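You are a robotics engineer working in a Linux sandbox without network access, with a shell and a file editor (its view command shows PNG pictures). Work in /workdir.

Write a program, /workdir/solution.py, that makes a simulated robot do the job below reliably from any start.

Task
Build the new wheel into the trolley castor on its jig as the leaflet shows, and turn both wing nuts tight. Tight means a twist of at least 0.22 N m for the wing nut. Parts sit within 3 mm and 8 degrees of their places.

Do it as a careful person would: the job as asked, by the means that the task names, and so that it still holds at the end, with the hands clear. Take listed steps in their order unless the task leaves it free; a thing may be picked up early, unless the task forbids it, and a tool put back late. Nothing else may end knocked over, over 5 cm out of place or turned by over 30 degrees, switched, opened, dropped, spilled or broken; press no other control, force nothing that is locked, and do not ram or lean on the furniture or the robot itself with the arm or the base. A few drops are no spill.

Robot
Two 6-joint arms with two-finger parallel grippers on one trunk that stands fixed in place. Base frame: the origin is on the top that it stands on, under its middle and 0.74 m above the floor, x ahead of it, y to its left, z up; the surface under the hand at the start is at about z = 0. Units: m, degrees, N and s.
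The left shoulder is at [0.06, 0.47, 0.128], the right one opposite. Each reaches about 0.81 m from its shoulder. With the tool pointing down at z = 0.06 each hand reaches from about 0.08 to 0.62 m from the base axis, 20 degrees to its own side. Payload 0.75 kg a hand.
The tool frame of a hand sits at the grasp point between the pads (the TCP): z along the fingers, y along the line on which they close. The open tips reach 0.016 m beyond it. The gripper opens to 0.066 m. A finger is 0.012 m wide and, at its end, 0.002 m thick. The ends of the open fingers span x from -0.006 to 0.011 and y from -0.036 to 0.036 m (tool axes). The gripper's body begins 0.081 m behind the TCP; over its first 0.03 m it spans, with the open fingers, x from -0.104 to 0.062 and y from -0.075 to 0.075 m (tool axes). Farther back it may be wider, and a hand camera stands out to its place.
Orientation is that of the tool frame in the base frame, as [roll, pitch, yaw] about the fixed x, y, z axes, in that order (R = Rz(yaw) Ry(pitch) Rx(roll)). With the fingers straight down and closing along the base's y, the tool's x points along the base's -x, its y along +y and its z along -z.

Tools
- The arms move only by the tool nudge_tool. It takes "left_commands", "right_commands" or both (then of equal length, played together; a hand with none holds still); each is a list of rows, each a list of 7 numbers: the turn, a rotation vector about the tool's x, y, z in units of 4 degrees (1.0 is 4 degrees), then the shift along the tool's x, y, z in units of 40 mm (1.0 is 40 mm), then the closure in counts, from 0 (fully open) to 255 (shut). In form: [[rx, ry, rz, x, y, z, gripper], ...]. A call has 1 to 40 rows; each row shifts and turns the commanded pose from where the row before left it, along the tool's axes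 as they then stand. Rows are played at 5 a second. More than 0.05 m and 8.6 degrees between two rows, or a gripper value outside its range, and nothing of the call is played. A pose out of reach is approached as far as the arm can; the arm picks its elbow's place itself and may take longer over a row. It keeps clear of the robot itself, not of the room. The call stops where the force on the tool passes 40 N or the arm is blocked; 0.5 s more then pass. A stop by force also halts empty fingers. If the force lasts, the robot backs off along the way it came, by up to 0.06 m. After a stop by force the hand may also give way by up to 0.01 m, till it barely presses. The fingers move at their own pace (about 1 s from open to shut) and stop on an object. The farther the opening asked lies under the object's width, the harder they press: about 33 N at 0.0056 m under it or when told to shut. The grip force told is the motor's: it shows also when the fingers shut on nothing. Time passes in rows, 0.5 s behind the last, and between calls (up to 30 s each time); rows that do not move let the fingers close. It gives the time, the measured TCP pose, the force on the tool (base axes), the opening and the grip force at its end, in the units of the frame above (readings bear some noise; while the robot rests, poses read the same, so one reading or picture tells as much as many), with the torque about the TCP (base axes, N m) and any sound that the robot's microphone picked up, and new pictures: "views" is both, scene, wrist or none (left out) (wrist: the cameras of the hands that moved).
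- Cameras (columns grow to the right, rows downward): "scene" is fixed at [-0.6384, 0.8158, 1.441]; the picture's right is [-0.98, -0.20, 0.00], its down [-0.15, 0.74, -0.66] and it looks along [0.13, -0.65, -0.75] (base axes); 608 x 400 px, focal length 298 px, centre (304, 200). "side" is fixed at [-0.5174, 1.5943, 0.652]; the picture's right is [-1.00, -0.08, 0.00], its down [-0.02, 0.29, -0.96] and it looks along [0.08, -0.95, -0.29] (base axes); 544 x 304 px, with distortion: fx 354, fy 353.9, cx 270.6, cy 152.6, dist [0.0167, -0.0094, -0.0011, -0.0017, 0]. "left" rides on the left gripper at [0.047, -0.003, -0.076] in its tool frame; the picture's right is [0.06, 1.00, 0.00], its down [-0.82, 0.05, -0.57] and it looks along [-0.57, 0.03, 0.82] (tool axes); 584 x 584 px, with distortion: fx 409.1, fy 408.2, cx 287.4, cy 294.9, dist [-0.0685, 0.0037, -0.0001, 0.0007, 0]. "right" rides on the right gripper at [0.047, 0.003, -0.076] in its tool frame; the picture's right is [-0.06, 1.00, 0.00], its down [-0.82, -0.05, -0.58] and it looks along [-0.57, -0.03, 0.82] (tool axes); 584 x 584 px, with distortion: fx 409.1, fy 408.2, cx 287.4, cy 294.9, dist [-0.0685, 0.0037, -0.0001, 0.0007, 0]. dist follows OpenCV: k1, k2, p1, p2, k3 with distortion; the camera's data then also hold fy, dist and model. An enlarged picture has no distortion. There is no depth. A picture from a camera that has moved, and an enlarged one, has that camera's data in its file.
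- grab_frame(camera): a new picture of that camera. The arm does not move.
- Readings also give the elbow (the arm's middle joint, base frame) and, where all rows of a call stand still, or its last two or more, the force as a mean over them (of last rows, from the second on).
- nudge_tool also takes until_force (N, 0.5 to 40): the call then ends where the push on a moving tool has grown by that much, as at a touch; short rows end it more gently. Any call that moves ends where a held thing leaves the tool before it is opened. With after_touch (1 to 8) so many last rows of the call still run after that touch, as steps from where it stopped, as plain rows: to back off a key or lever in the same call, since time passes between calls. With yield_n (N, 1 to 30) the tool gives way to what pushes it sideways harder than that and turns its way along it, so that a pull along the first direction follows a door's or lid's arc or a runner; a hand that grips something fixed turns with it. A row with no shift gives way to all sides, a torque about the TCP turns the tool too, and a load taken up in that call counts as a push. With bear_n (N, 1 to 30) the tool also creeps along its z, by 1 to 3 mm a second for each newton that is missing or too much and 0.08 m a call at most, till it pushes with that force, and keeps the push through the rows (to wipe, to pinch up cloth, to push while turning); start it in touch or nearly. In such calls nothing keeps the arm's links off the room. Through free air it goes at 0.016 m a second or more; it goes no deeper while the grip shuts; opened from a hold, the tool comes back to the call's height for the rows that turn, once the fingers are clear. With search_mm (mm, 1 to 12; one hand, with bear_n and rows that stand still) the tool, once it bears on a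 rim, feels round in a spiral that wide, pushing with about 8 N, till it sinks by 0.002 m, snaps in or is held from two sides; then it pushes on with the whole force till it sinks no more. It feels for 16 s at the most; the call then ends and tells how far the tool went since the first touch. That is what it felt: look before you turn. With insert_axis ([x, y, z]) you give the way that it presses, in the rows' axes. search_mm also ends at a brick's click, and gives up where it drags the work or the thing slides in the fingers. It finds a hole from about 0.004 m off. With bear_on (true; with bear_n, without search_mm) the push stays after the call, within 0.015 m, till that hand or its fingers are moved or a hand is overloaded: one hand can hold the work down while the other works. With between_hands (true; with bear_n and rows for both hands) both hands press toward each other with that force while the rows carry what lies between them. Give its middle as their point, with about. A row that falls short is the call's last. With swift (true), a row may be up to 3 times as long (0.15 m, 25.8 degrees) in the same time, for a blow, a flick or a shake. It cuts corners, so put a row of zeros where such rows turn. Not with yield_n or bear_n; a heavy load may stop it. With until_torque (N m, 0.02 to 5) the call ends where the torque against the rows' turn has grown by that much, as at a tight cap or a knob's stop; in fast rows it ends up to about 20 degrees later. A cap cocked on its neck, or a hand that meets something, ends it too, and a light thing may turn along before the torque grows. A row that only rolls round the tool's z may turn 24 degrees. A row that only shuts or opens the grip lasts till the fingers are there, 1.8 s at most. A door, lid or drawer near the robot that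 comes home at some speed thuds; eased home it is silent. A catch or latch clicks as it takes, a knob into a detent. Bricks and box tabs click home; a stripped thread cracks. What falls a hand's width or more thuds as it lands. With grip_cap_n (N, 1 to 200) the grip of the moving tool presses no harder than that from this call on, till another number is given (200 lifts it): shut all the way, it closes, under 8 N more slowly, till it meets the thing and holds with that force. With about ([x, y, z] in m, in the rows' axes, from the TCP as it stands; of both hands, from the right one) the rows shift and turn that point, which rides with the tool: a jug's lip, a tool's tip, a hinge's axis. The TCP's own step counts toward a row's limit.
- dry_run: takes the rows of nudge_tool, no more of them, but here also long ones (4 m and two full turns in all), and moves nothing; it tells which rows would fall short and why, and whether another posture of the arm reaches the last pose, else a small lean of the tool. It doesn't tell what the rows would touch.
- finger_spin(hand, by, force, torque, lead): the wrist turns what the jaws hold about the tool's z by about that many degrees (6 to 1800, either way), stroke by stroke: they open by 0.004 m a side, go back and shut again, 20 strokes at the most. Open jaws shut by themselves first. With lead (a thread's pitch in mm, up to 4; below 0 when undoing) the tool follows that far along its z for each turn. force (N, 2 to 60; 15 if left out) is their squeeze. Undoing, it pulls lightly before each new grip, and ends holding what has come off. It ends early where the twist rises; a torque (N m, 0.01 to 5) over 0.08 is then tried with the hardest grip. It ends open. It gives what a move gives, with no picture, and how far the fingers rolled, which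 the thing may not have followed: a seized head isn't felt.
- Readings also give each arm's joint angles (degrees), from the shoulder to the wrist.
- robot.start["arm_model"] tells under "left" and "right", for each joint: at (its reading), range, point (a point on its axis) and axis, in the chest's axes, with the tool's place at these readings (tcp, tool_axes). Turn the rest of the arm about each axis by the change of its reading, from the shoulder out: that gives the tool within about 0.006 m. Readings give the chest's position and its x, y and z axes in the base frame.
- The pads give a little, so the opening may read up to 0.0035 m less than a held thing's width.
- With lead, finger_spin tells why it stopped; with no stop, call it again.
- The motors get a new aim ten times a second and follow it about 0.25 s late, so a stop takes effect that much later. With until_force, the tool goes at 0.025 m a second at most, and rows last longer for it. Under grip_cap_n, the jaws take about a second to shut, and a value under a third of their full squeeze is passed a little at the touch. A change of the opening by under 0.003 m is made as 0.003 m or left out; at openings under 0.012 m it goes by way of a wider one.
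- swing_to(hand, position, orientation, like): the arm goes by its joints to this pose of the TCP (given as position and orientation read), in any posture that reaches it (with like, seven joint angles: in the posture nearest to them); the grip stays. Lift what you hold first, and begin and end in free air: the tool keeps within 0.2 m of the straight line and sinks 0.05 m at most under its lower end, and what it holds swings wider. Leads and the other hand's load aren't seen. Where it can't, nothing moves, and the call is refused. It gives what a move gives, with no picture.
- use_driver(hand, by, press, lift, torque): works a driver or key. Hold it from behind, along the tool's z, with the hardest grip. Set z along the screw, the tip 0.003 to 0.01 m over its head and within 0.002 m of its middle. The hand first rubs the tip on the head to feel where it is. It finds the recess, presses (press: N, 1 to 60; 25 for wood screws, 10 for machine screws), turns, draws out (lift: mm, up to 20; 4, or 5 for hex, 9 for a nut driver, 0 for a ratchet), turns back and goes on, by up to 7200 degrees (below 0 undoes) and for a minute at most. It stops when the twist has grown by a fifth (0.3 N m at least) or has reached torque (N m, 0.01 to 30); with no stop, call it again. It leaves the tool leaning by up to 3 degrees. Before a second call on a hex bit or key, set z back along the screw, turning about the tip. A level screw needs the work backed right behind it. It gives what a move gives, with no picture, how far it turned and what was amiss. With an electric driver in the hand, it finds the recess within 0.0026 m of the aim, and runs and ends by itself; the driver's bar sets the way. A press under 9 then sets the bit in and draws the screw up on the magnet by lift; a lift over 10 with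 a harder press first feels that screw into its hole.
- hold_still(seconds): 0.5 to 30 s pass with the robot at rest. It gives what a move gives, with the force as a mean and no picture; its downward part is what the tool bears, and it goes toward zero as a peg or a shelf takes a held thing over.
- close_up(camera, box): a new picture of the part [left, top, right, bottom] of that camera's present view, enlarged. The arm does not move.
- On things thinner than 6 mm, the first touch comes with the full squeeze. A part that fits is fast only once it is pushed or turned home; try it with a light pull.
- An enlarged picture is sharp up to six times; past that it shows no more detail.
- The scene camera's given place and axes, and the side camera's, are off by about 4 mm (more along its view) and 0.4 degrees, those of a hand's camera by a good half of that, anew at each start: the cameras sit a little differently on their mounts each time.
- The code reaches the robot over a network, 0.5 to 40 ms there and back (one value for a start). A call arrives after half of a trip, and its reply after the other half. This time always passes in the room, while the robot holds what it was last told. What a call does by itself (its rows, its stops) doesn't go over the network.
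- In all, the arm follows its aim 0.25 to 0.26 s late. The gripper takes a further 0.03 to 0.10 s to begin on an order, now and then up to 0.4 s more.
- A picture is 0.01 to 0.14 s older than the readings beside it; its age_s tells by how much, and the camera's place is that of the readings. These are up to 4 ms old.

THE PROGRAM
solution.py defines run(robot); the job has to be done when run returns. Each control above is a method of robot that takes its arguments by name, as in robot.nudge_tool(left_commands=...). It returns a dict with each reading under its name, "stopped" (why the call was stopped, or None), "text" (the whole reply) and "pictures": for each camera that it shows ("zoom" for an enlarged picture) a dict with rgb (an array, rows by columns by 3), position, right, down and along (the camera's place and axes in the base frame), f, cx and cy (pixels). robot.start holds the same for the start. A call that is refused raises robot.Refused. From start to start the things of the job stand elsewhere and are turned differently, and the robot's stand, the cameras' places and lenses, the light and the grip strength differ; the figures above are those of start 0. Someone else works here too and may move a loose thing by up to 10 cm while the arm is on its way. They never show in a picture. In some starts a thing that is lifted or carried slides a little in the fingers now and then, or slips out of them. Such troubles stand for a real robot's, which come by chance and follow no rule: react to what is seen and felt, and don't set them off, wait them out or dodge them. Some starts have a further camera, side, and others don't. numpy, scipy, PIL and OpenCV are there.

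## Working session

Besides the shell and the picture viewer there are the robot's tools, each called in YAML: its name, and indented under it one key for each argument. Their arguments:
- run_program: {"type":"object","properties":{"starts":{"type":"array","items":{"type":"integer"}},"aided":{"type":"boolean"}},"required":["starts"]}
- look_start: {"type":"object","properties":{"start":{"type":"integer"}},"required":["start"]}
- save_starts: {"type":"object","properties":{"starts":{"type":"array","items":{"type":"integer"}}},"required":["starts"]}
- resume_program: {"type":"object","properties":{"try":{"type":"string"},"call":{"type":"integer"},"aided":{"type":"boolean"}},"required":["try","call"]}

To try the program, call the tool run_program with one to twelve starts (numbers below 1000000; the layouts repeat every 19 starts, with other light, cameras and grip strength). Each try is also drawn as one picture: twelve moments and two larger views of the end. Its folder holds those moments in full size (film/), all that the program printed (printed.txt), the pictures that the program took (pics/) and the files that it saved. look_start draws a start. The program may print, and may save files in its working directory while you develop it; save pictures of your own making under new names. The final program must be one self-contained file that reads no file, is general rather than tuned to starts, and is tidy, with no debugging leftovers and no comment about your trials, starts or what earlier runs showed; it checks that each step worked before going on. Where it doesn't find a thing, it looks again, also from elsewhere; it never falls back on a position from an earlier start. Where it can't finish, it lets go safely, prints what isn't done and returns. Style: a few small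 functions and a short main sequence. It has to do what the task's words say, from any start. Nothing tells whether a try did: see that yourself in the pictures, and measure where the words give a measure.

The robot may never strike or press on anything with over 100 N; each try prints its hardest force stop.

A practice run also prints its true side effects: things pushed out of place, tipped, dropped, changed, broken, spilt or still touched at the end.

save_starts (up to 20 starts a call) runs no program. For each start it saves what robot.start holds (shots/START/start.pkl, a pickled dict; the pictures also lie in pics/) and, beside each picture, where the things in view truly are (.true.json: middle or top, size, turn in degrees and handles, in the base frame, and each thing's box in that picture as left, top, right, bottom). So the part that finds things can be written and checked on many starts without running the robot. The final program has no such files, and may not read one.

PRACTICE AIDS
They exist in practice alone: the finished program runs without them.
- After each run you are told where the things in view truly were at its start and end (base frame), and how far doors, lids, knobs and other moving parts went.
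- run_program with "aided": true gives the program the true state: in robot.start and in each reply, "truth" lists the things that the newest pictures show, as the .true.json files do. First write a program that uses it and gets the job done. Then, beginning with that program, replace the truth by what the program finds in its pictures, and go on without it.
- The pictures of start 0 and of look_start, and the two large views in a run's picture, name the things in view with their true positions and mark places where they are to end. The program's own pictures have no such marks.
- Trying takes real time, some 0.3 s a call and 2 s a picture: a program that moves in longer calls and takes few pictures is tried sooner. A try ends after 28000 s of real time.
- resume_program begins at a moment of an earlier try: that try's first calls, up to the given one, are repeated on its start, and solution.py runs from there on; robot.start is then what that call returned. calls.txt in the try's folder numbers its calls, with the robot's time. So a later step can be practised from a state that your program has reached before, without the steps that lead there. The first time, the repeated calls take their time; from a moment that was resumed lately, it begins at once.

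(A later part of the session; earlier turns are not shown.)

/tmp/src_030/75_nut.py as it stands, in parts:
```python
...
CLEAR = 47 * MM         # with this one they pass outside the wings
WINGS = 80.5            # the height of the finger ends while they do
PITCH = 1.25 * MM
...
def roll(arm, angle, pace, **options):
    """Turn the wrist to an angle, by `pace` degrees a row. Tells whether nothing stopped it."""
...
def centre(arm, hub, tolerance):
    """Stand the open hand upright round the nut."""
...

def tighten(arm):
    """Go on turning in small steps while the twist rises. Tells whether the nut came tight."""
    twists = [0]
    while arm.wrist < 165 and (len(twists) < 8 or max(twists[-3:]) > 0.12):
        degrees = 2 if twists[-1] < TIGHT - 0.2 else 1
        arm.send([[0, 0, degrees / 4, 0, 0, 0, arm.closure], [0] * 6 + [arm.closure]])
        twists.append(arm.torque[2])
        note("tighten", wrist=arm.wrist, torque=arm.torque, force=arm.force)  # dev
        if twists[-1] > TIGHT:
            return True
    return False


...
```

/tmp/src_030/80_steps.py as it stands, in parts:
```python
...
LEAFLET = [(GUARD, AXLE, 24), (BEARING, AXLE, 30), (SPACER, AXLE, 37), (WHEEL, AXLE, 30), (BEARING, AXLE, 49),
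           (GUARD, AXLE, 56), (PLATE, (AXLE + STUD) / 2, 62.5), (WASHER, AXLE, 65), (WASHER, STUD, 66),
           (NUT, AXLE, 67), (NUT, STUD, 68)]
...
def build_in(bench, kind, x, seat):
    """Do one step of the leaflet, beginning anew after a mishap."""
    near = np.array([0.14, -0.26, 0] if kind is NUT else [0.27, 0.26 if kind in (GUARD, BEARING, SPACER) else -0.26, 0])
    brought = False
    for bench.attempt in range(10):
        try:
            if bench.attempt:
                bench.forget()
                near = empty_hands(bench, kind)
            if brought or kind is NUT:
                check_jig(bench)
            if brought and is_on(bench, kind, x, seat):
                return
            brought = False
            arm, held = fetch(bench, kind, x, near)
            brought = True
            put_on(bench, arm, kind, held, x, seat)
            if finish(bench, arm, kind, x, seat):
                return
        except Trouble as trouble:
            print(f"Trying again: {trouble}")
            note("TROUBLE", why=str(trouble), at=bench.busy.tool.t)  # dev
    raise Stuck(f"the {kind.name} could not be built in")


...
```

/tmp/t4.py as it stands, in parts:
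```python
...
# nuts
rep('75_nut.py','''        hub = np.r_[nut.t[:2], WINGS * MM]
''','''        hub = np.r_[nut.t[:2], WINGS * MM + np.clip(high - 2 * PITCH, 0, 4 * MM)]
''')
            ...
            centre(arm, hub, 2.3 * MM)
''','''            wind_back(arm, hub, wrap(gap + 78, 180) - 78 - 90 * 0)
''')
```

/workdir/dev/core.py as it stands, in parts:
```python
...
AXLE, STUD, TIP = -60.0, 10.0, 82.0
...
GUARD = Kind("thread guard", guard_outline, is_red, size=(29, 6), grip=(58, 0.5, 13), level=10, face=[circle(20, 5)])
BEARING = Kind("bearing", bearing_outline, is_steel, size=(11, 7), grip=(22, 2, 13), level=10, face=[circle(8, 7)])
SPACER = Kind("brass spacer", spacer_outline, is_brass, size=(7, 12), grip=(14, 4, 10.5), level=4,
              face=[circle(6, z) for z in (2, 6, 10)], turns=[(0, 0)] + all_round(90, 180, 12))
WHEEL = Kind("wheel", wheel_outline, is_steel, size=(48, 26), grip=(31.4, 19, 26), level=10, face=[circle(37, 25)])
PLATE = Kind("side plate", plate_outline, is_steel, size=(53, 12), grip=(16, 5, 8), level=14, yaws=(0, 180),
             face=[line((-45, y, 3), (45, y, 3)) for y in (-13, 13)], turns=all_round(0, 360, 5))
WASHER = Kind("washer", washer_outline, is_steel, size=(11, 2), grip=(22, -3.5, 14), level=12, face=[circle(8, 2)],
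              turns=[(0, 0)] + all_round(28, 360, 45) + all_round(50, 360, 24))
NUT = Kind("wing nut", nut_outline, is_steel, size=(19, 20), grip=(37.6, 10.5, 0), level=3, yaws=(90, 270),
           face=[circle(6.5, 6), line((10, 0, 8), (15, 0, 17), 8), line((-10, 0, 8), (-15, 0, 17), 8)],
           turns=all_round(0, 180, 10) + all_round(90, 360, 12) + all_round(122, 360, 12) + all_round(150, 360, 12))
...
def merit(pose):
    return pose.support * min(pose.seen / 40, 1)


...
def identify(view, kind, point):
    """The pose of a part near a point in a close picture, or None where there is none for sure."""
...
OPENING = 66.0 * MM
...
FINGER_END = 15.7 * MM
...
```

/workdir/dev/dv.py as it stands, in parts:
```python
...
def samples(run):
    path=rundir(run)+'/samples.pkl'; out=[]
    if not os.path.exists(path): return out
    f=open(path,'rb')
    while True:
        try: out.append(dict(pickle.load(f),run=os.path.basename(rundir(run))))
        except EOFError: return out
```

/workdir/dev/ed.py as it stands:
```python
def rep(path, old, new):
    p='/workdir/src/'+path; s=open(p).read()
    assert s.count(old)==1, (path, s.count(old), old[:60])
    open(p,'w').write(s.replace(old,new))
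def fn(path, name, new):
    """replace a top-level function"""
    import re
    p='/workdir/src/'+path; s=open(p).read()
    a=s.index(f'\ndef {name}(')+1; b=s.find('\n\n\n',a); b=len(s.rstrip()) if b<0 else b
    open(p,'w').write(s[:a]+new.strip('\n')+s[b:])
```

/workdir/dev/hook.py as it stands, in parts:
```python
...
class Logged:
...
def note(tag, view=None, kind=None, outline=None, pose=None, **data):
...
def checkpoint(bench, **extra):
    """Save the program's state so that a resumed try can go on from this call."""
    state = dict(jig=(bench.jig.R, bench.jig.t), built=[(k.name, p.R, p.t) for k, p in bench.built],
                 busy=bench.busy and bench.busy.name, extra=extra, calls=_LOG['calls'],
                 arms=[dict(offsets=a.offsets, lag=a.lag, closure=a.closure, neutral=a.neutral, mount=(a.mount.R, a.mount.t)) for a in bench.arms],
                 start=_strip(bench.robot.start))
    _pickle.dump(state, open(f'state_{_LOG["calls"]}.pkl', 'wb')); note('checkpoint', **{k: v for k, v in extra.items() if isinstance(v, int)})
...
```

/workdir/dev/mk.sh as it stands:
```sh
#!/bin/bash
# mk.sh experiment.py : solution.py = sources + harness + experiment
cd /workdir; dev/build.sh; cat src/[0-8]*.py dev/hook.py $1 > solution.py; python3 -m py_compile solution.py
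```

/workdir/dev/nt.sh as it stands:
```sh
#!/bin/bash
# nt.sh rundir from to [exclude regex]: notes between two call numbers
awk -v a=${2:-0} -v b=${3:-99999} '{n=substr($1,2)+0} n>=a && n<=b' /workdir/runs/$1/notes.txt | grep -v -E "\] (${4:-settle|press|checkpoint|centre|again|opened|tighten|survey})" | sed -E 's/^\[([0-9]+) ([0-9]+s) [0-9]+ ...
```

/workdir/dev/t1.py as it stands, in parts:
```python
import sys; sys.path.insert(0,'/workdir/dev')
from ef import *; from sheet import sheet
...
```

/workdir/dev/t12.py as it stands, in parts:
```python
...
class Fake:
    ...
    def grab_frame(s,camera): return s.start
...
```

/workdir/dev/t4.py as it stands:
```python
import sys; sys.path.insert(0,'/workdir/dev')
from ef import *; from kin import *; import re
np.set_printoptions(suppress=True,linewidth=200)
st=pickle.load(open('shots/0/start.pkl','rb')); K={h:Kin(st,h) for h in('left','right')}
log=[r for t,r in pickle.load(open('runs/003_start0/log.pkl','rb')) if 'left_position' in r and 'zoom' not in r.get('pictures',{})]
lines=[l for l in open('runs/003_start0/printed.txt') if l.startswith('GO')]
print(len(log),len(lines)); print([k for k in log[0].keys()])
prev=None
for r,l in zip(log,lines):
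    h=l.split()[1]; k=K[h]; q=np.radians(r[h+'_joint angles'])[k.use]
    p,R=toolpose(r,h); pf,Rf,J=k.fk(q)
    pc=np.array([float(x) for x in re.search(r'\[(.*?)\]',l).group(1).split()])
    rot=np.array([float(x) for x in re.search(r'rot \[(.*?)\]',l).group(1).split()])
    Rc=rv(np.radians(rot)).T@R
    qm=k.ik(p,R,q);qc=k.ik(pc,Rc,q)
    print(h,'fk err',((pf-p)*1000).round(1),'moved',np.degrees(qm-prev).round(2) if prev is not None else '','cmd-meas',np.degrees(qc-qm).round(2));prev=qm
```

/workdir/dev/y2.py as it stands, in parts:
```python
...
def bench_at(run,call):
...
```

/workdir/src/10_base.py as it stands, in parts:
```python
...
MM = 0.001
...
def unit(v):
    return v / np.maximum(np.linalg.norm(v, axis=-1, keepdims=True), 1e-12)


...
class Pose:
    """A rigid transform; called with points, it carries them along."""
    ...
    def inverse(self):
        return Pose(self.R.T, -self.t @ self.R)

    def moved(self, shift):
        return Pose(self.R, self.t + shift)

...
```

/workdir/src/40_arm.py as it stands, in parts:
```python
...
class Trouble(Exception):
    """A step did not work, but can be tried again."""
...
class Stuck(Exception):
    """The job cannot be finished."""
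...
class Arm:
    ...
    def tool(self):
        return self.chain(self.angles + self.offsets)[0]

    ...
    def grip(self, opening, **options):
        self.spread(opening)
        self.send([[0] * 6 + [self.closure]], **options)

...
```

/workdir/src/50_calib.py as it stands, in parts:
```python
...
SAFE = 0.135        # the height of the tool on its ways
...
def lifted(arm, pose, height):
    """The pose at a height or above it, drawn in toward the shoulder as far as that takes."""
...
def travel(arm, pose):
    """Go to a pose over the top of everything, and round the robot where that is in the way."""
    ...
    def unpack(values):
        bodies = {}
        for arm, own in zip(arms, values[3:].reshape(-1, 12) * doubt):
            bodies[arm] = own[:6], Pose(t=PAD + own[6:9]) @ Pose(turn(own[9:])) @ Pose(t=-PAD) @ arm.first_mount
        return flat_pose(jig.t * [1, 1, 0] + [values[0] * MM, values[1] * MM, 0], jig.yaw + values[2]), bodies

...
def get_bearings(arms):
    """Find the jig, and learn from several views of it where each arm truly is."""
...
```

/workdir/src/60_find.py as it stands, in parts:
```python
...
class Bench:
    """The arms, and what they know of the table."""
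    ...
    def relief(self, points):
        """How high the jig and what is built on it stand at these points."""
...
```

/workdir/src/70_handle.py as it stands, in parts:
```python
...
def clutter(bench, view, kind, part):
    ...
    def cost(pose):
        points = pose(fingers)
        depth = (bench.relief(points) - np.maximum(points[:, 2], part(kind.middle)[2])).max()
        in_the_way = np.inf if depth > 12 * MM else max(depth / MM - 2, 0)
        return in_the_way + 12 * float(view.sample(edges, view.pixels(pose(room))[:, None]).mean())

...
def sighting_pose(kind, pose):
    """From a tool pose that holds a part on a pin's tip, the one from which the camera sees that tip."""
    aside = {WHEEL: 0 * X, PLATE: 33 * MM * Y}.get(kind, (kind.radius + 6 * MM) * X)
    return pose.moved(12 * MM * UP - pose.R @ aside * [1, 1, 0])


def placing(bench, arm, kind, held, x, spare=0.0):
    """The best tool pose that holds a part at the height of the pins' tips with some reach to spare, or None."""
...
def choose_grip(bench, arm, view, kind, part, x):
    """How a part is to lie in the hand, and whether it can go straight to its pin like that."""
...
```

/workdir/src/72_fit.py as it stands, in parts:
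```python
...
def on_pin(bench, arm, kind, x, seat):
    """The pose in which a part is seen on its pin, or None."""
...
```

```bash
cd /workdir && sed -i 's/ - 78 - 90 \* 0)/ - 78)/; s/np.clip(high - 2 \* PITCH, 0, 4 \* MM)/np.clip(high - 3 * PITCH, 0, 3.5 * MM)/' /tmp/t4.py && cat >> /tmp/t4.py <<'EOF'
rep('75_nut.py','''def tighten(arm):''','''def wind_back(arm, hub, angle):
    """Take the open fingers round the wings to a wrist angle. Where they catch on something, centre them anew."""
    arm.grip(CLEAR)
    for tolerance in (3, 1.2, 1.2, 1.2):
        centre(arm, hub, tolerance * MM)
        if roll(arm, angle, 20, until_torque=0.12):
            return centre(arm, hub, 2.3 * MM)
        roll(arm, min(arm.wrist + 25, 165), 13)
    raise Trouble("the fingers do not pass round the wing nut")


def tighten(arm):''')
rep('75_nut.py','# the height of the finger ends while they do','# the height of the finger ends at the last turns')
EOF
python3 /tmp/t4.py; dev/build.sh; awk 'length>120 && !/# dev$/ {print FILENAME": "FNR": "$0}' src/*.py; ls runs/030_start{57,66,60,62}/state*; cat exp/e9.py | head -30
```

```text
src/70_handle.py: 53:         return np.array([(x, side * (kind.width / MM / 2 + y), 15.7 - z) for x, y, z in points for side in (-1, 1)]) * MM
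runs/030_start57/state_146.pkl
runs/030_start57/state_210.pkl
runs/030_start57/state_255.pkl
runs/030_start57/state_318.pkl
runs/030_start57/state_356.pkl
runs/030_start57/state_36.pkl
runs/030_start57/state_387.pkl
runs/030_start57/state_505.pkl
runs/030_start57/state_77.pkl
runs/030_start60/state_141.pkl
runs/030_start60/state_180.pkl
runs/030_start60/state_221.pkl
runs/030_start60/state_288.pkl
runs/030_start60/state_327.pkl
runs/030_start60/state_36.pkl
runs/030_start60/state_410.pkl
runs/030_start60/state_464.pkl
runs/030_start60/state_521.pkl
runs/030_start60/state_687.pkl
runs/030_start60/state_71.pkl
runs/030_start62/state_154.pkl
runs/030_start62/state_188.pkl
runs/030_start62/state_236.pkl
runs/030_start62/state_303.pkl
runs/030_start62/state_346.pkl
runs/030_start62/state_38.pkl
runs/030_start62/state_387.pkl
runs/030_start62/state_423.pkl
runs/030_start62/state_471.pkl
runs/030_start62/state_723.pkl
runs/030_start62/state_76.pkl
runs/030_start66/state_137.pkl
runs/030_start66/state_174.pkl
runs/030_start66/state_220.pkl
runs/030_start66/state_284.pkl
runs/030_start66/state_323.pkl
runs/030_start66/state_36.pkl
runs/030_start66/state_381.pkl
runs/030_start66/state_463.pkl
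runs/030_start66/state_73.pkl


def run(robot):
    robot = Logged(robot)
    bench, extra = restore(robot, '/workdir/runs/024_start29/state_94.pkl')
    arm = bench.busy = bench.arms[1]
    arm.lag = np.zeros(6); arm.spread(arm.opening)
    bench.jig = bench.jig.moved(np.array([0.3077, -0.0847, 0.082]) - bench.pin(AXLE))
    try:
        rise(arm, 0.112, 8 * MM)
        print(push_home(bench, arm, BEARING, AXLE, 30))
    except Exception:
        _tb.print_exc(file=__import__('sys').stdout)
```

```bash
cd /workdir && python3 - <<'EOF'
import sys; sys.path.insert(0,'/workdir/dev')
from ed import rep,fn
rep('70_handle.py','''        return np.array([(x, side * (kind.width / MM / 2 + y), 15.7 - z) for x, y, z in points for side in (-1, 1)]) * MM
''','''        one = np.array(list(points)) * [MM, MM, -MM] + [0, kind.width / 2, FINGER_END]
        return np.vstack([one, one * [1, -1, 1]])
''')
EOF
cat > exp/drop.py <<'EOF'


CHANCE = {GUARD: 0.3, BEARING: 0.35, SPACER: 0.35, WHEEL: 0.2, PLATE: 0.35, WASHER: 0.6, NUT: 0.7}
def run(robot):
    global thread, screw_down, empty_hands
    rng = np.random.default_rng(int(abs(sum(robot.start['left_position']) + 3 * robot.start['right_position'][0]) * 1e5))
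    robot = Logged(robot)
    bench = Bench(robot)
    plain_thread, plain_empty, due = thread, empty_hands, [False]
    def dropping(bench, arm, kind, held, x, end):
        pose = placing(bench, arm, kind, held, x)
        if due[0] and pose:
            due[0] = False
            pose = sighting_pose(kind, pose)
            if rng.random() < 0.5:
                pose = lifted(arm, pose.moved(rng.uniform(0, 0.06) * unit((arm.tool.t - pose.t) * [1, 1, 0])), SAFE)
            travel(arm, pose)
            arm.grip(OPENING)
            t = robot.grab_frame(camera=arm.name).get('truth') or []
            note("DROP", kind=kind, where=[((bench.jig.inverse()(q['centre']) * 1e3).round().tolist(), q['tilt']) for q in t if kind.name in q['name'] and 'board' not in q['name']])
            raise Trouble("dropped " + kind.name)
        plain_thread(bench, arm, kind, held, x, end)
    def limited(bench, kind):
        if bench.attempt > 4: raise Stuck("attempts")
        return plain_empty(bench, kind)
    thread, empty_hands = dropping, limited
    screw_down = lambda bench, arm, x, seat: bool(on_pin(bench, arm, NUT, x, seat))
    kind = GUARD
    try:
        bench.jig = get_bearings(bench.arms)
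        for kind, x, seat in LEAFLET:
            note("=====", kind=kind); checkpoint(bench, step=len(bench.built))
            due[0] = rng.random() < CHANCE[kind]
            build_in(bench, kind, x, seat)
            bench.built.append((kind, Pose(t=(x * MM, 0, seat * MM))))
        print("all on")
    except (Trouble, Stuck, robot.Refused) as trouble:
        print(f"Stopped: {trouble}.")
    except Exception:
        _tb.print_exc(file=__import__('sys').stdout)
EOF
sed -i 's/print(f"Trying again: {trouble}")/print(f"Trying again: {trouble}")/' src/80_steps.py; dev/mk.sh exp/drop.py
cd dev; python3 - <<'EOF'
from y2 import *
import time
b,calls=bench_at('30:66',426)
print((b.relief(b.jig(np.array([(x,y,0) for y in (0,12,25,45) for x in range(-115,115,12)])*MM))*1e3).round().astype(int).reshape(4,-1))
s=[s for s in samples('30:66') if s['tag']=='placed' and s['note'] in (46,47)]
for q in s:
    v=unpack(q['view']); t=time.time(); p=identify(v,WASHER,np.array([0.244,0.083,0.06])); print(p and (p.t,p.tilt,merit(p)),time.time()-t)
    if p:
        b.robot.dry_run=staticmethod(lambda **k:{'text':''})
        held,ready=choose_grip(b,b.arms[1],v,WASHER,p,AXLE); pose=p@held.inverse(); print(ready,(b.jig.inverse()(pose([(0.003,0.013,0.0157),(0.003,-0.013,0.0157)]))*1e3).round(),time.time()-t)
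EOF
```

```text
[[ 0 56 56 62 66 66 66 74 74 66 66 66 66 66 66 12 12 12 12  0]
 [ 0 56 56 62 66 66 66 66 66 66 66 66 66 66 66 12 12 12 12  0]
 [ 0 12 56 56 62 62 56 56 12 12 12 12 66 12 66 12 12 12 12  0]
 [ 0 12 12 12 56 56 12 12 12 12 12 12 12 12 12 12 12 12 12  0]]
(array([0.24265693, 0.08164356, 0.05920695]), 21.217578007899068, 0.8987341772151899) 1.0859692096710205
False [[-87.  29.  52.]
 [-84.   4.  60.]] 1.3483219146728516
(array([0.24229854, 0.08178864, 0.05811037]), 18.415843095614413, 0.975609756097561) 1.0316238403320312
False [[-92.   5.  56.]
 [-80.  28.  54.]] 1.283928394317627
```

```bash
cd /workdir && python3 - <<'EOF'
import sys; sys.path.insert(0,'/workdir/dev')
from ed import rep,fn
rep('70_handle.py','''        points = pose(fingers)
        depth = (bench.relief(points) - np.maximum(points[:, 2], part(kind.middle)[2])).max()
        in_the_way = np.inf if depth > 12 * MM else max(depth / MM - 2, 0)
''','''        tops = bench.relief(pose(fingers))
        depth = max((tops - pose(fingers)[:, 2])[tops > 0], default=0) / MM
        in_the_way = np.inf if depth > 13 else 0.7 * max(depth, 0)
''')
EOF
dev/mk.sh exp/drop.py
```

```text
(no output)
```

run_program:
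  starts: [69,70,71,72,73,74,75,76,77,78,79,80]
  aided: true

```text
start 69: the program ran to its end; ended at 466 s after 363 calls; force stops 0; side effects: none; picture: runs/031_start69/film.png
truly, at the start (base frame, m): castor fork middle [0.238, 0.106, 0.041], turned -170.0 degrees; thread guard middle [0.252, 0.352, 0.019], turned 87.0 degrees; thread guard middle [0.248, 0.263, 0.019], turned 87.0 degrees; ball bearing middle [0.343, 0.368, 0.02], turned 87.0 degrees; ball bearing middle [0.337, 0.238, 0.02], turned 87.0 degrees; new trolley wheel middle [0.293, -0.171, 0.026], turned -157.0 degrees; fork side plate middle [0.3, -0.286, 0.026], turned -2.0 degrees; flat washer middle [0.22, -0.123, 0.017], turned 88.0 degrees; flat washer middle [0.218, -0.178, 0.017], turned 88.0 degrees; wing nut middle [0.177, -0.24, 0.01], turned -114.0 degrees; hub parts board middle [0.295, 0.305, 0.01], turned -93.0 degrees; castor leaflet middle [0.51, 0.0, 0.133], turned -95.0 degrees; wheel board middle [0.277, -0.22, 0.01], turned -92.0 degrees
truly, at the end (base frame, m): castor fork middle [0.238, 0.106, 0.041], turned -170.0 degrees; thread guard middle [0.252, 0.353, 0.019], turned 87.0 degrees; thread guard middle [0.297, 0.116, 0.027], turned -39.0 degrees; ball bearing middle [0.297, 0.116, 0.033], turned 83.0 degrees; ball bearing middle [0.272, 0.102, 0.055], turned 140.0 degrees; brass spacer middle [0.297, 0.117, 0.043], turned -11.0 degrees; new trolley wheel middle [0.297, 0.116, 0.043], turned -72.0 degrees; fork side plate middle [0.3, -0.286, 0.026], turned -2.0 degrees; wing nut middle [0.177, -0.24, 0.01], turned -114.0 degrees; wing nut middle [0.137, -0.326, 0.01], turned 67.0 degrees; hub parts board middle [0.295, 0.306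, 0.01], turned -93.0 degrees; castor leaflet middle [0.51, 0.0, 0.133], turned -95.0 degrees; wheel board middle [0.277, -0.22, 0.01], turned -92.0 degrees
Trying again: the brass spacer is no longer where it was
Trying again: dropped bearing
Trying again: the bearing did not come up in the fingers
Trying again: the bearing is no longer where it was
Trying again: the bearing did not come up in the fingers
Trying again: the bearing did not come up in the fingers
Stopped: attempts.

start 70: the program ran to its end; ended at 856 s after 595 calls; force stops 0; side effects: none; picture: runs/031_start70/film.png
truly, at the start (base frame, m): castor fork middle [0.224, -0.002, 0.041], turned -22.0 degrees; thread guard middle [0.217, 0.308, 0.019], turned 88.0 degrees; thread guard middle [0.214, 0.218, 0.019], turned 88.0 degrees; ball bearing middle [0.307, 0.325, 0.02], turned 88.0 degrees; ball bearing middle [0.303, 0.195, 0.02], turned 88.0 degrees; brass spacer middle [0.356, 0.299, 0.007], turned 87.0 degrees; new trolley wheel middle [0.297, -0.191, 0.027], turned 91.0 degrees; fork side plate middle [0.293, -0.311, 0.026], turned 1.0 degrees; wing nut middle [0.123, -0.345, 0.01], turned -11.0 degrees; wing nut middle [0.185, -0.175, 0.018], turned 44.0 degrees; castor leaflet middle [0.478, 0.061, 0.133], turned -92.0 degrees; wheel board middle [0.267, -0.247, 0.01], turned -89.0 degrees; hub parts board middle [0.26, 0.261, 0.01], turned -92.0 degrees
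truly, at the end (base frame, m): castor fork middle [0.224, -0.002, 0.041], turned -22.0 degrees; thread guard middle [0.169, 0.021, 0.027], turned 91.0 degrees; thread guard middle [0.169, 0.021, 0.059], turned 93.0 degrees; new trolley wheel middle [0.169, 0.02, 0.043], turned 33.0 degrees; fork side plate middle [0.199, 0.009, 0.07], turned -22.0 degrees; flat washer middle [0.239, -0.039, 0.015], turned 35.0 degrees; wing nut middle [0.123, -0.345, 0.01], turned -11.0 degrees; wing nut middle [0.184, -0.176, 0.018], turned 44.0 degrees; hub parts board middle [0.259, 0.263, 0.01], turned -92.0 degrees; wheel board middle [0.267, -0.247, 0.01], turned -89.0 degrees; castor leaflet middle [0.478, 0.061, 0.133], turned -92.0 degrees
Trying again: dropped thread guard
Trying again: dropped bearing
Trying again: dropped washer
Trying again: dropped washer
Trying again: the washer is out of reach
Trying again: the washer is out of reach
Trying again: the washer is out of reach
Trying again: the washer is out of reach
Stopped: attempts.

start 71: the program ran to its end; ended at 1237 s after 838 calls; force stops 1, the hardest at 40 N; side effects: none; picture: runs/031_start71/film.png
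truly, at the start (base frame, m): castor fork middle [0.276, -0.023, 0.041], turned -153.0 degrees; thread guard middle [0.283, 0.3, 0.019], turned 84.0 degrees; thread guard middle [0.273, 0.211, 0.019], turned 84.0 degrees; ball bearing middle [0.375, 0.31, 0.02], turned 84.0 degrees; ball bearing middle [0.36, 0.181, 0.02], turned 84.0 degrees; brass spacer middle [0.326, 0.18, 0.014], turned -83.0 degrees; new trolley wheel middle [0.306, -0.215, 0.027], turned 84.0 degrees; fork side plate middle [0.287, -0.334, 0.026], turned -6.0 degrees; wheel board middle [0.27, -0.267, 0.01], turned -96.0 degrees; castor leaflet middle [0.516, -0.017, 0.133], turned -98.0 degrees; hub parts board middle [0.323, 0.251, 0.01], turned -96.0 degrees
truly, at the end (base frame, m): castor fork middle [0.276, -0.023, 0.041], turned -153.0 degrees; thread guard middle [0.33, 0.005, 0.059], turned -54.0 degrees; thread guard middle [0.33, 0.004, 0.027], turned 5.0 degrees; new trolley wheel middle [0.33, 0.005, 0.043], turned 50.0 degrees; fork side plate middle [0.3, -0.01, 0.068], turned -153.0 degrees; flat washer middle [0.227, -0.06, 0.056], turned -171.0 degrees; flat washer middle [0.33, 0.005, 0.066], turned -129.0 degrees; wheel board middle [0.27, -0.267, 0.01], turned -96.0 degrees; hub parts board middle [0.322, 0.251, 0.01], turned -96.0 degrees; castor leaflet middle [0.516, -0.017, 0.133], turned -98.0 degrees; small bathroom cleaner bottle middle [0.338, 0.445, -0.229], turned 174.0 degrees
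Trying again: dropped bearing
Trying again: the bearing did not come up in the fingers
Trying again: the bearing did not come up in the fingers
Trying again: the bearing did not come up in the fingers
Trying again: dropped brass spacer
Trying again: dropped wheel
Trying again: dropped thread guard
Trying again: dropped washer
Trying again: no washer was found
Trying again: the right arm was stopped in row 6 (right hand): the held thing left the tool; the commanded pose is now the measured one
Trying again: the right arm was stopped in row 11 (right hand): the held thing left the tool; the commanded pose is now the measured one
Trying again: the washer is out of reach
Stopped: attempts.

start 72: the program ran to its end; ended at 692 s after 454 calls; force stops 0; side effects: none; picture: runs/031_start72/film.png
truly, at the start (base frame, m): castor fork middle [0.276, 0.016, 0.041], turned -59.0 degrees; thread guard middle [0.273, 0.316, 0.019], turned 85.0 degrees; thread guard middle [0.265, 0.227, 0.019], turned 85.0 degrees; ball bearing middle [0.365, 0.328, 0.02], turned 85.0 degrees; ball bearing middle [0.353, 0.198, 0.02], turned 85.0 degrees; brass spacer middle [0.326, 0.343, 0.014], turned -74.0 degrees; new trolley wheel middle [0.302, -0.196, 0.027], turned 84.0 degrees; fork side plate middle [0.286, -0.315, 0.026], turned -6.0 degrees; wing nut middle [0.189, -0.153, 0.018], turned 154.0 degrees; castor leaflet middle [0.511, -0.029, 0.133], turned -97.0 degrees; wheel board middle [0.267, -0.248, 0.01], turned -96.0 degrees; hub parts board middle [0.314, 0.267, 0.01], turned -95.0 degrees
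truly, at the end (base frame, m): castor fork middle [0.276, 0.016, 0.041], turned -59.0 degrees; thread guard middle [0.265, 0.227, 0.019], turned 85.0 degrees; new trolley wheel middle [0.245, 0.067, 0.043], turned 154.0 degrees; fork side plate middle [0.286, -0.315, 0.026], turned -6.0 degrees; wing nut middle [0.111, -0.307, 0.01], turned 77.0 degrees; wing nut middle [0.189, -0.153, 0.018], turned 154.0 degrees; hub parts board middle [0.314, 0.267, 0.01], turned -95.0 degrees; wheel board middle [0.267, -0.248, 0.01], turned -96.0 degrees
Trying again: dropped wheel
Trying again: dropped bearing
Trying again: no bearing was found
Trying again: the bearing is no longer where it was
Trying again: the bearing did not come up in the fingers
Trying again: no bearing was found
Stopped: attempts.

start 73: the program ran to its end; ended at 626 s after 387 calls; force stops 0; side effects: none; picture: runs/031_start73/film.png
truly, at the start (base frame, m): castor fork middle [0.267, -0.001, 0.041], turned -15.0 degrees; thread guard middle [0.229, 0.336, 0.019], turned 91.0 degrees; thread guard middle [0.23, 0.246, 0.019], turned 91.0 degrees; ball bearing middle [0.319, 0.357, 0.02], turned 91.0 degrees; ball bearing middle [0.32, 0.227, 0.02], turned 91.0 degrees; brass spacer middle [0.378, 0.298, 0.007], turned -88.0 degrees; new trolley wheel middle [0.314, -0.173, 0.027], turned 91.0 degrees; fork side plate middle [0.31, -0.293, 0.026], turned 1.0 degrees; wing nut middle [0.172, -0.224, 0.01], turned 170.0 degrees; wing nut middle [0.152, -0.351, 0.01], turned 117.0 degrees; castor leaflet middle [0.515, 0.061, 0.133], turned -89.0 degrees; wheel board middle [0.284, -0.228, 0.01], turned -89.0 degrees; hub parts board middle [0.275, 0.292, 0.01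], turned -89.0 degrees
truly, at the end (base frame, m): castor fork middle [0.267, -0.001, 0.041], turned -15.0 degrees; thread guard middle [0.229, 0.336, 0.019], turned 90.0 degrees; thread guard middle [0.21, 0.015, 0.027], turned 105.0 degrees; ball bearing middle [0.291, 0.07, 0.004], turned 180.0 degrees; ball bearing middle [0.209, 0.014, 0.034], turned 150.0 degrees; brass spacer middle [0.457, 0.358, 0.007], turned -87.0 degrees; new trolley wheel middle [0.314, -0.173, 0.027], turned 91.0 degrees; fork side plate middle [0.31, -0.293, 0.026], turned 1.0 degrees; wing nut middle [0.172, -0.224, 0.01], turned 170.0 degrees; wing nut middle [0.152, -0.351, 0.01], turned 117.0 degrees; wheel board middle [0.284, -0.228, 0.01], turned -89.0 degrees; hub parts board middle [0.274, 0.292, 0.01], turned -90.0 degrees
Trying again: dropped bearing
Trying again: the brass spacer is no longer where it was
Trying again: no brass spacer was found
Trying again: no brass spacer was found
Trying again: no brass spacer was found
Trying again: no brass spacer was found
Stopped: attempts.

start 74: the program ran to its end; ended at 667 s after 559 calls; force stops 0; side effects: none; picture: runs/031_start74/film.png
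truly, at the start (base frame, m): castor fork middle [0.152, 0.046, 0.041], turned 83.0 degrees; thread guard middle [0.171, 0.324, 0.019], turned 91.0 degrees; thread guard middle [0.172, 0.234, 0.019], turned 91.0 degrees; ball bearing middle [0.261, 0.345, 0.02], turned 91.0 degrees; ball bearing middle [0.262, 0.215, 0.02], turned 91.0 degrees; brass spacer middle [0.312, 0.294, 0.007], turned -92.0 degrees; new trolley wheel middle [0.256, -0.185, 0.027], turned 91.0 degrees; fork side plate middle [0.252, -0.305, 0.026], turned 1.0 degrees; castor leaflet middle [0.458, 0.022, 0.133], turned -89.0 degrees; hub parts board middle [0.216, 0.28, 0.01], turned -89.0 degrees; wheel board middle [0.227, -0.24, 0.01], turned -89.0 degrees
truly, at the end (base frame, m): castor fork middle [0.152, 0.046, 0.041], turned 83.0 degrees; thread guard middle [0.144, -0.013, 0.059], turned -7.0 degrees; thread guard middle [0.145, -0.013, 0.027], turned 22.0 degrees; new trolley wheel middle [0.145, -0.013, 0.043], turned 67.0 degrees; fork side plate middle [0.279, -0.016, 0.006], turned 115.0 degrees; flat washer middle [0.166, -0.146, 0.017], turned 91.0 degrees; flat washer middle [0.166, -0.201, 0.017], turned 91.0 degrees; wing nut middle [0.112, -0.311, 0.007], turned -85.0 degrees; wing nut middle [0.095, -0.207, 0.01], turned -153.0 degrees; castor leaflet middle [0.458, 0.022, 0.133], turned -89.0 degrees; wheel board middle [0.227, -0.24, 0.01], turned -89.0 degrees; hub parts board middle [0.214, 0.281, 0.01], turned -90.0 degrees
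Trying again: dropped bearing
Trying again: dropped side plate
Trying again: the side plate did not come up in the fingers
Trying again: the side plate did not come up in the fingers
Trying again: the side plate did not come up in the fingers
Trying again: the side plate did not come up in the fingers
Stopped: attempts.

start 75: the program ran to its end; ended at 374 s after 253 calls; force stops 0; side effects: none; picture: runs/031_start75/film.png
truly, at the start (base frame, m): castor fork middle [0.252, 0.021, 0.041], turned 29.0 degrees; thread guard middle [0.239, 0.327, 0.019], turned 96.0 degrees; thread guard middle [0.249, 0.238, 0.019], turned 96.0 degrees; ball bearing middle [0.327, 0.357, 0.02], turned 96.0 degrees; ball bearing middle [0.341, 0.227, 0.02], turned 96.0 degrees; brass spacer middle [0.321, 0.262, 0.014], turned 10.0 degrees; new trolley wheel middle [0.272, -0.192, 0.025], turned 8.0 degrees; fork side plate middle [0.295, -0.301, 0.026], turned -2.0 degrees; wing nut middle [0.17, -0.22, 0.012], turned -173.0 degrees; wing nut middle [0.124, -0.258, 0.01], turned -105.0 degrees; hub parts board middle [0.289, 0.287, 0.01], turned -84.0 degrees; castor leaflet middle [0.502, 0.022, 0.133], turned -92.0 degrees; wheel board middle [0.272, -0.235, 0.01], turned -92.0 degrees
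truly, at the end (base frame, m): castor fork middle [0.254, 0.019, 0.041], turned 27.0 degrees; thread guard middle [0.201, -0.009, 0.027], turned -9.0 degrees; thread guard middle [0.248, 0.238, 0.019], turned 96.0 degrees; ball bearing middle [0.201, -0.009, 0.034], turned 112.0 degrees; ball bearing middle [0.34, 0.228, 0.02], turned 96.0 degrees; brass spacer middle [0.26, 0.089, 0.007], turned -9.0 degrees; new trolley wheel middle [0.272, -0.192, 0.025], turned 8.0 degrees; fork side plate middle [0.295, -0.301, 0.026], turned -2.0 degrees; flat washer middle [0.215, -0.138, 0.017], turned 88.0 degrees; flat washer middle [0.213, -0.193, 0.017], turned 88.0 degrees; wing nut middle [0.17, -0.22, 0.012], turned -173.0 degrees; wing nut middle [0.124, -0.258, 0.01], turned -105.0 degrees; hub parts board middle [0.288, 0.288, 0.01], turned -84.0 degrees; castor leaflet middle [0.502, 0.022, 0.133], turned -92.0 degrees; wheel board middle [0.272, -0.235, 0.01], turned -92.0 degrees
Trying again: dropped brass spacer
Trying again: the brass spacer did not come up in the fingers
Trying again: the brass spacer did not come up in the fingers
Trying again: the brass spacer is no longer where it was
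Trying again: the brass spacer did not come up in the fingers
Stopped: attempts.

start 76: the program ran to its end; ended at 1259 s after 909 calls; force stops 0; side effects: none; picture: runs/031_start76/film.png
truly, at the start (base frame, m): castor fork middle [0.273, 0.055, 0.041], turned 137.0 degrees; thread guard middle [0.235, 0.331, 0.019], turned 88.0 degrees; thread guard middle [0.233, 0.241, 0.019], turned 88.0 degrees; ball bearing middle [0.326, 0.348, 0.02], turned 88.0 degrees; ball bearing middle [0.322, 0.218, 0.02], turned 88.0 degrees; brass spacer middle [0.383, 0.388, 0.007], turned -61.0 degrees; new trolley wheel middle [0.321, -0.183, 0.027], turned 91.0 degrees; fork side plate middle [0.318, -0.303, 0.026], turned 1.0 degrees; hub parts board middle [0.279, 0.285, 0.01], turned -92.0 degrees; castor leaflet middle [0.513, 0.035, 0.133], turned -88.0 degrees; wheel board middle [0.292, -0.239, 0.01], turned -89.0 degrees
truly, at the end (base frame, m): castor fork middle [0.274, 0.055, 0.041], turned 137.0 degrees; thread guard middle [0.317, 0.015, 0.027], turned 74.0 degrees; thread guard middle [0.318, 0.015, 0.059], turned 19.0 degrees; new trolley wheel middle [0.318, 0.014, 0.043], turned 65.0 degrees; fork side plate middle [0.294, 0.036, 0.069], turned 137.0 degrees; flat washer middle [0.266, 0.063, 0.067], turned 50.0 degrees; flat washer middle [0.317, 0.014, 0.066], turned -130.0 degrees; wing nut middle [0.318, 0.014, 0.084], turned -156.0 degrees; wing nut middle [0.264, 0.173, 0.007], turned -5.0 degrees; hub parts board middle [0.276, 0.287, 0.01], turned -91.0 degrees; wheel board middle [0.292, -0.239, 0.01], turned -89.0 degrees; castor leaflet middle [0.513, 0.035, 0.133], turned -88.0 degrees
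Trying again: dropped thread guard
Trying again: dropped brass spacer
Trying again: dropped washer
Trying again: dropped washer
Trying again: the wing nut is no longer where it was
Trying again: dropped wing nut
Trying again: the wing nut did not come up in the fingers
Trying again: the wing nut did not come up in the fingers
Trying again: the wing nut did not come up in the fingers
Stopped: attempts.

start 77: the program ran to its end; ended at 594 s after 477 calls; force stops 4, the hardest at 41 N; side effects: none; picture: runs/031_start77/film.png
truly, at the start (base frame, m): castor fork middle [0.253, -0.038, 0.041], turned -153.0 degrees; thread guard middle [0.229, 0.251, 0.019], turned 92.0 degrees; thread guard middle [0.233, 0.161, 0.019], turned 92.0 degrees; ball bearing middle [0.318, 0.275, 0.02], turned 92.0 degrees; ball bearing middle [0.324, 0.145, 0.02], turned 92.0 degrees; brass spacer middle [0.283, 0.27, 0.014], turned 70.0 degrees; new trolley wheel middle [0.302, -0.245, 0.027], turned 89.0 degrees; fork side plate middle [0.295, -0.365, 0.026], turned -1.0 degrees; castor leaflet middle [0.502, -0.028, 0.133], turned -91.0 degrees; hub parts board middle [0.276, 0.208, 0.01], turned -88.0 degrees; wheel board middle [0.271, -0.3, 0.01], turned -91.0 degrees
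truly, at the end (base frame, m): castor fork middle [0.252, -0.035, 0.041], turned -152.0 degrees; thread guard middle [0.306, -0.007, 0.027], turned -5.0 degrees; thread guard middle [0.233, 0.162, 0.019], turned 93.0 degrees; ball bearing middle [0.305, -0.007, 0.063], turned 111.0 degrees; brass spacer middle [0.305, -0.006, 0.043], turned 0.0 degrees; new trolley wheel middle [0.305, -0.006, 0.043], turned 48.0 degrees; fork side plate middle [0.295, -0.365, 0.026], turned -1.0 degrees; flat washer middle [0.212, -0.204, 0.017], turned 89.0 degrees; flat washer middle [0.211, -0.259, 0.017], turned 89.0 degrees; wing nut middle [0.14, -0.308, 0.01], turned -114.0 degrees; wing nut middle [0.199, -0.279, 0.018], turned -64.0 degrees; castor leaflet middle [0.504, -0.027, 0.133], turned -91.0 degrees; wheel board middle [0.271, -0.3, 0.01], turned -91.0 degrees; hub parts board middle [0.275, 0.209, 0.01], turned -87.0 degrees
Trying again: dropped bearing
Trying again: dropped wheel
Stopped: the bearing does not go down to its seat.

start 78: the program ran to its end; ended at 869 s after 581 calls; force stops 0; side effects: none; picture: runs/031_start78/film.png
truly, at the start (base frame, m): castor fork middle [0.21, 0.028, 0.041], turned 77.0 degrees; thread guard middle [0.179, 0.308, 0.019], turned 96.0 degrees; thread guard middle [0.188, 0.219, 0.019], turned 96.0 degrees; ball bearing middle [0.266, 0.337, 0.02], turned 96.0 degrees; ball bearing middle [0.279, 0.208, 0.02], turned 96.0 degrees; new trolley wheel middle [0.31, -0.191, 0.027], turned 96.0 degrees; fork side plate middle [0.317, -0.311, 0.026], turned 6.0 degrees; castor leaflet middle [0.486, 0.029, 0.133], turned -86.0 degrees; wheel board middle [0.286, -0.249, 0.01], turned -84.0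 degrees; hub parts board middle [0.228, 0.268, 0.01], turned -84.0 degrees
truly, at the end (base frame, m): castor fork middle [0.21, 0.028, 0.041], turned 77.0 degrees; thread guard middle [0.196, -0.03, 0.027], turned 51.0 degrees; thread guard middle [0.186, 0.221, 0.019], turned 96.0 degrees; ball bearing middle [0.197, -0.051, 0.055], turned 67.0 degrees; brass spacer middle [0.196, -0.031, 0.043], turned -124.0 degrees; new trolley wheel middle [0.197, -0.031, 0.043], turned 37.0 degrees; fork side plate middle [0.317, -0.311, 0.026], turned 6.0 degrees; flat washer middle [0.217, -0.16, 0.017], turned 96.0 degrees; flat washer middle [0.222, -0.215, 0.017], turned 96.0 degrees; wing nut middle [0.135, -0.304, 0.01], turned 35.0 degrees; wing nut middle [0.153, -0.356, 0.01], turned 120.0 degrees; hub parts board middle [0.226, 0.27, 0.01], turned -84.0 degrees; wheel board middle [0.286, -0.249, 0.01], turned -84.0 degrees
Trying again: dropped wheel
Trying again: dropped bearing
Trying again: no bearing was found
Trying again: no bearing was found
Trying again: no bearing was found
Trying again: no bearing was found
Stopped: attempts.

start 79: the program ran to its end; ended at 1431 s after 1018 calls; force stops 0; side effects: none; picture: runs/031_start79/film.png
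truly, at the start (base frame, m): castor fork middle [0.275, 0.05, 0.041], turned 40.0 degrees; thread guard middle [0.239, 0.342, 0.019], turned 100.0 degrees; thread guard middle [0.255, 0.254, 0.019], turned 100.0 degrees; ball bearing middle [0.324, 0.378, 0.02], turned 100.0 degrees; ball bearing middle [0.347, 0.25, 0.02], turned 100.0 degrees; brass spacer middle [0.366, 0.366, 0.014], turned -78.0 degrees; new trolley wheel middle [0.305, -0.162, 0.027], turned 89.0 degrees; fork side plate middle [0.298, -0.282, 0.026], turned -1.0 degrees; wing nut middle [0.132, -0.334, 0.01], turned -174.0 degrees; wing nut middle [0.168, -0.295, 0.011], turned 176.0 degrees; wheel board middle [0.274, -0.217, 0.01], turned -91.0 degrees; castor leaflet middle [0.504, 0.054, 0.133], turned -91.0 degrees; hub parts board middle [0.291, 0.306, 0.01], turned -80.0 degrees
truly, at the end (base frame, m): castor fork middle [0.275, 0.05, 0.041], turned 40.0 degrees; thread guard middle [0.229, 0.012, 0.059], turned -23.0 degrees; thread guard middle [0.229, 0.012, 0.027], turned 6.0 degrees; new trolley wheel middle [0.229, 0.012, 0.043], turned 82.0 degrees; fork side plate middle [0.254, 0.032, 0.069], turned 40.0 degrees; flat washer middle [0.282, 0.057, 0.067], turned 89.0 degrees; flat washer middle [0.229, 0.012, 0.066], turned 126.0 degrees; wing nut middle [0.283, 0.057, 0.085], turned 80.0 degrees; wing nut middle [0.229, 0.012, 0.084], turned 73.0 degrees; castor leaflet middle [0.504, 0.054, 0.133], turned -91.0 degrees; wheel board middle [0.274, -0.218, 0.01], turned -90.0 degrees; hub parts board middle [0.291, 0.306, 0.01], turned -80.0 degrees
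Trying again: dropped side plate
Trying again: dropped wing nut
Trying again: dropped wing nut
all on

start 80: the program ran to its end; ended at 1010 s after 727 calls; force stops 0; side effects: none; picture: runs/031_start80/film.png
truly, at the start (base frame, m): castor fork middle [0.241, 0.092, 0.041], turned -150.0 degrees; thread guard middle [0.211, 0.37, 0.019], turned 91.0 degrees; thread guard middle [0.214, 0.28, 0.019], turned 91.0 degrees; ball bearing middle [0.301, 0.392, 0.02], turned 91.0 degrees; ball bearing middle [0.304, 0.262, 0.02], turned 91.0 degrees; brass spacer middle [0.276, 0.315, 0.014], turned 69.0 degrees; new trolley wheel middle [0.303, -0.138, 0.027], turned 91.0 degrees; fork side plate middle [0.301, -0.258, 0.026], turned 1.0 degrees; wing nut middle [0.159, -0.118, 0.01], turned 7.0 degrees; wing nut middle [0.161, -0.195, 0.01], turned 9.0 degrees; wheel board middle [0.275, -0.193, 0.01], turned -89.0 degrees; castor leaflet middle [0.491, 0.173, 0.133], turned -86.0 degrees; hub parts board middle [0.257, 0.326, 0.01], turned -89.0 degrees
truly, at the end (base frame, m): castor fork middle [0.24, 0.095, 0.041], turned -148.0 degrees; thread guard middle [0.291, 0.127, 0.027], turned -144.0 degrees; thread guard middle [0.29, 0.127, 0.059], turned -163.0 degrees; ball bearing middle [0.291, 0.127, 0.034], turned 54.0 degrees; new trolley wheel middle [0.29, 0.127, 0.043], turned -26.0 degrees; fork side plate middle [0.262, 0.11, 0.069], turned -148.0 degrees; flat washer middle [0.276, 0.067, 0.015], turned -6.0 degrees; wing nut middle [0.159, -0.118, 0.01], turned 7.0 degrees; wing nut middle [0.161, -0.195, 0.01], turned 9.0 degrees; castor leaflet middle [0.503, 0.173, 0.133], turned -85.0 degrees; wheel board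 middle [0.275, -0.193, 0.01], turned -89.0 degrees; hub parts board middle [0.257, 0.327, 0.01], turned -88.0 degrees
Trying again: dropped thread guard
Trying again: dropped wheel
Trying again: the left arm was stopped in row 7 (left hand): the held thing left the tool; the commanded pose is now the measured one
Trying again: the left arm was stopped in row 31 (left hand): the held thing left the tool; the commanded pose is now the measured one
Trying again: dropped washer
Trying again: the washer did not come up in the fingers
Trying again: the washer did not come up in the fingers
Trying again: the washer did not come up in the fingers
Trying again: the washer did not come up in the fingers
Stopped: attempts.
```

```bash
cd /workdir; grep -h -H DROP runs/031_*/notes.txt | sed -E 's/runs.031_start//; s/.notes.txt//; s/ [0-9]+s [0-9]+\]//; s/\.0//g; s/, /,/g' | cut -c1-110; dev/nt.sh 031_start69 290 363 "settle|press|checkpoint|centre|again|opened|survey|identify|placed|jig" | cut -c1-120; dev/nt.sh 031_start78 310 390 "settle|press|checkpoint|centre|again|opened|survey|inspect|placed|jig" | cut -c1-150
```

```text
69:[299 DROP bearing  where=[([-52,1,33],0),([-25,11,55],135)]
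70:[60 DROP thread guard  where=[([-24,-76,9],15),([-93,198,19],0)]
70:[359 DROP bearing  where=[([-27,-11,56],116),([-55,2,34],1)]
70:[477 DROP washer  where=[]
70:[569 DROP washer  where=[([33,-26,15],0)]
71:[91 DROP bearing  where=[([-234,-255,20],0),([-25,26,22],32)]
71:[263 DROP brass spacer  where=[([-30,3,35],92)]
71:[386 DROP wheel  where=[([-56,-2,43],2)]
71:[491 DROP thread guard  where=[([-19,7,62],7),([-55,-2,27],0)]
71:[636 DROP washer  where=[([-3,-7,72],30),([-56,-2,66],1)]
72:[204 DROP wheel  where=[([-60,-2,43],1)]
72:[237 DROP bearing  where=[([-34,-4,55],142),([-60,-1,34],1)]
73:[102 DROP bearing  where=[([-4,76,4],0),([-19,235,20],0)]
74:[101 DROP bearing  where=[([-100,-8,18],0),([181,-99,20],0)]
74:[469 DROP side plate  where=[]
75:[171 DROP brass spacer  where=[([45,64,7],90)]
76:[56 DROP thread guard  where=[([-151,-6,3],180),([156,-109,19],0)]
76:[236 DROP brass spacer  where=[([-12,47,21],90)]
76:[533 DROP washer  where=[([-52,15,66],1)]
76:[605 DROP washer  where=[([24,-5,67],2),([-61,3,66],1)]
76:[825 DROP wing nut  where=[([-62,3,84],0),([86,-74,7],121)]
77:[87 DROP bearing  where=[([-198,-250,20],0),([-29,-17,31],19)]
77:[228 DROP wheel  where=[([-46,-0,77],65)]
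78:[267 DROP wheel  where=[([-60,5,43],0)]
78:[301 DROP bearing  where=[([-60,5,33],0),([-79,0,55],48)]
79:[340 DROP side plate  where=[([-35,63,17],19)]
79:[534 DROP wing nut  where=[([-353,-204,10],0),([-67,30,64],148)]
79:[830 DROP wing nut  where=[([-3,-122,7],121),([-58,2,84],0)]
80:[62 DROP thread guard  where=[([-124,2,11],18),([-68,-180,19],0)]
80:[265 DROP wheel  where=[([-57,-2,43],0)]
80:[620 DROP washer  where=[([-14,44,15],0)]
293 gripped opening=20.2 force=32.2
299 DROP bearing where=[([-52.0,1.0,33.0],0),([-25.0,11.0,55.0],135)]
299 TROUBLE why=dropped bearing at=[287.5,108.51,111.7]
311 strays n039 best=[(0.53,[306.0,120.0,58.0]),(0.49,[282.0,105.0,70.0]),(0.46,[284.0,106.0,57.0]),(0.41,[278.0,102.0,1
313 strays n040 best=[(0.0,[214.0,114.0,71.0]),(0.0,[243.0,92.0,12.0]),(0.0,[238.0,104.0,59.0]),(0.0,[246.0,119.0,14.0])
320 inspect bearing n043 at=[296.4,119.9,71.2] tilt=0.3 sup=0.70/56
320 grip arm=left ready=True lean=0.0
323 free bearing n044 at=[293.7,118.9,77.3] tilt=0.0 sup=0.68/54
330 gripped opening=0.0 force=24.8
332 TROUBLE why=the bearing did not come up in the fingers at=[296.28,120.01,119.99]
334 inspect bearing n045
337 inspect bearing n046 at=[298.9,126.7,83.3] tilt=0.2 sup=0.71/57
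337 grip arm=left ready=True lean=0.0
340 free bearing n047 at=[294.4,123.0,84.5] tilt=0.0 sup=0.47/38
340 TROUBLE why=the bearing is no longer where it was at=[302.62,126.37,120.57]
342 inspect bearing n048 at=[293.7,120.5,85.1] tilt=0.3 sup=0.75/60
342 grip arm=left ready=True lean=0.0
344 free bearing n049 at=[293.4,120.5,80.9] tilt=0.0 sup=0.65/52
350 gripped opening=0.0 force=25.0
352 TROUBLE why=the bearing did not come up in the fingers at=[294.41,121.77,125.48]
354 inspect bearing n050 at=[292.5,119.1,85.9] tilt=0.4 sup=0.69/55
354 grip arm=left ready=True lean=0.0
356 free bearing n051 at=[292.7,118.3,81.4] tilt=0.0 sup=0.68/54
361 gripped opening=0.0 force=25.3
363 TROUBLE why=the bearing did not come up in the fingers at=[294.63,119.87,124.16]
316 strays n031 best=[(0.46,[204.0,-33.0,60.0]),(0.4,[202.0,-56.0,60.0]),(0.35,[204.0,-59.0,7.0]),(0.0,[154.0,-48.0,15.0]),(0.0,[180.0,
319 strays n032 best=[(0.26,[205.0,28.0,26.0]),(0.0,[205.0,27.0,22.0]),(0.0,[212.0,-4.0,52.0]),(0.0,[211.0,42.0,75.0]),(0.0,[230.0,29.0
328 identify bearing 
339 identify bearing at=[216.7,-162.4,24.4] tilt=0.2 sup=0.60/48
353 identify bearing at=[225.7,-221.1,24.8] tilt=0.2 sup=0.60/48
366 identify bearing at=[156.0,-360.7,10.3] tilt=12.1 sup=0.45/36
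371 identify bearing 
389 TROUBLE why=no bearing was found at=[0.26,0.56,0.21]
```

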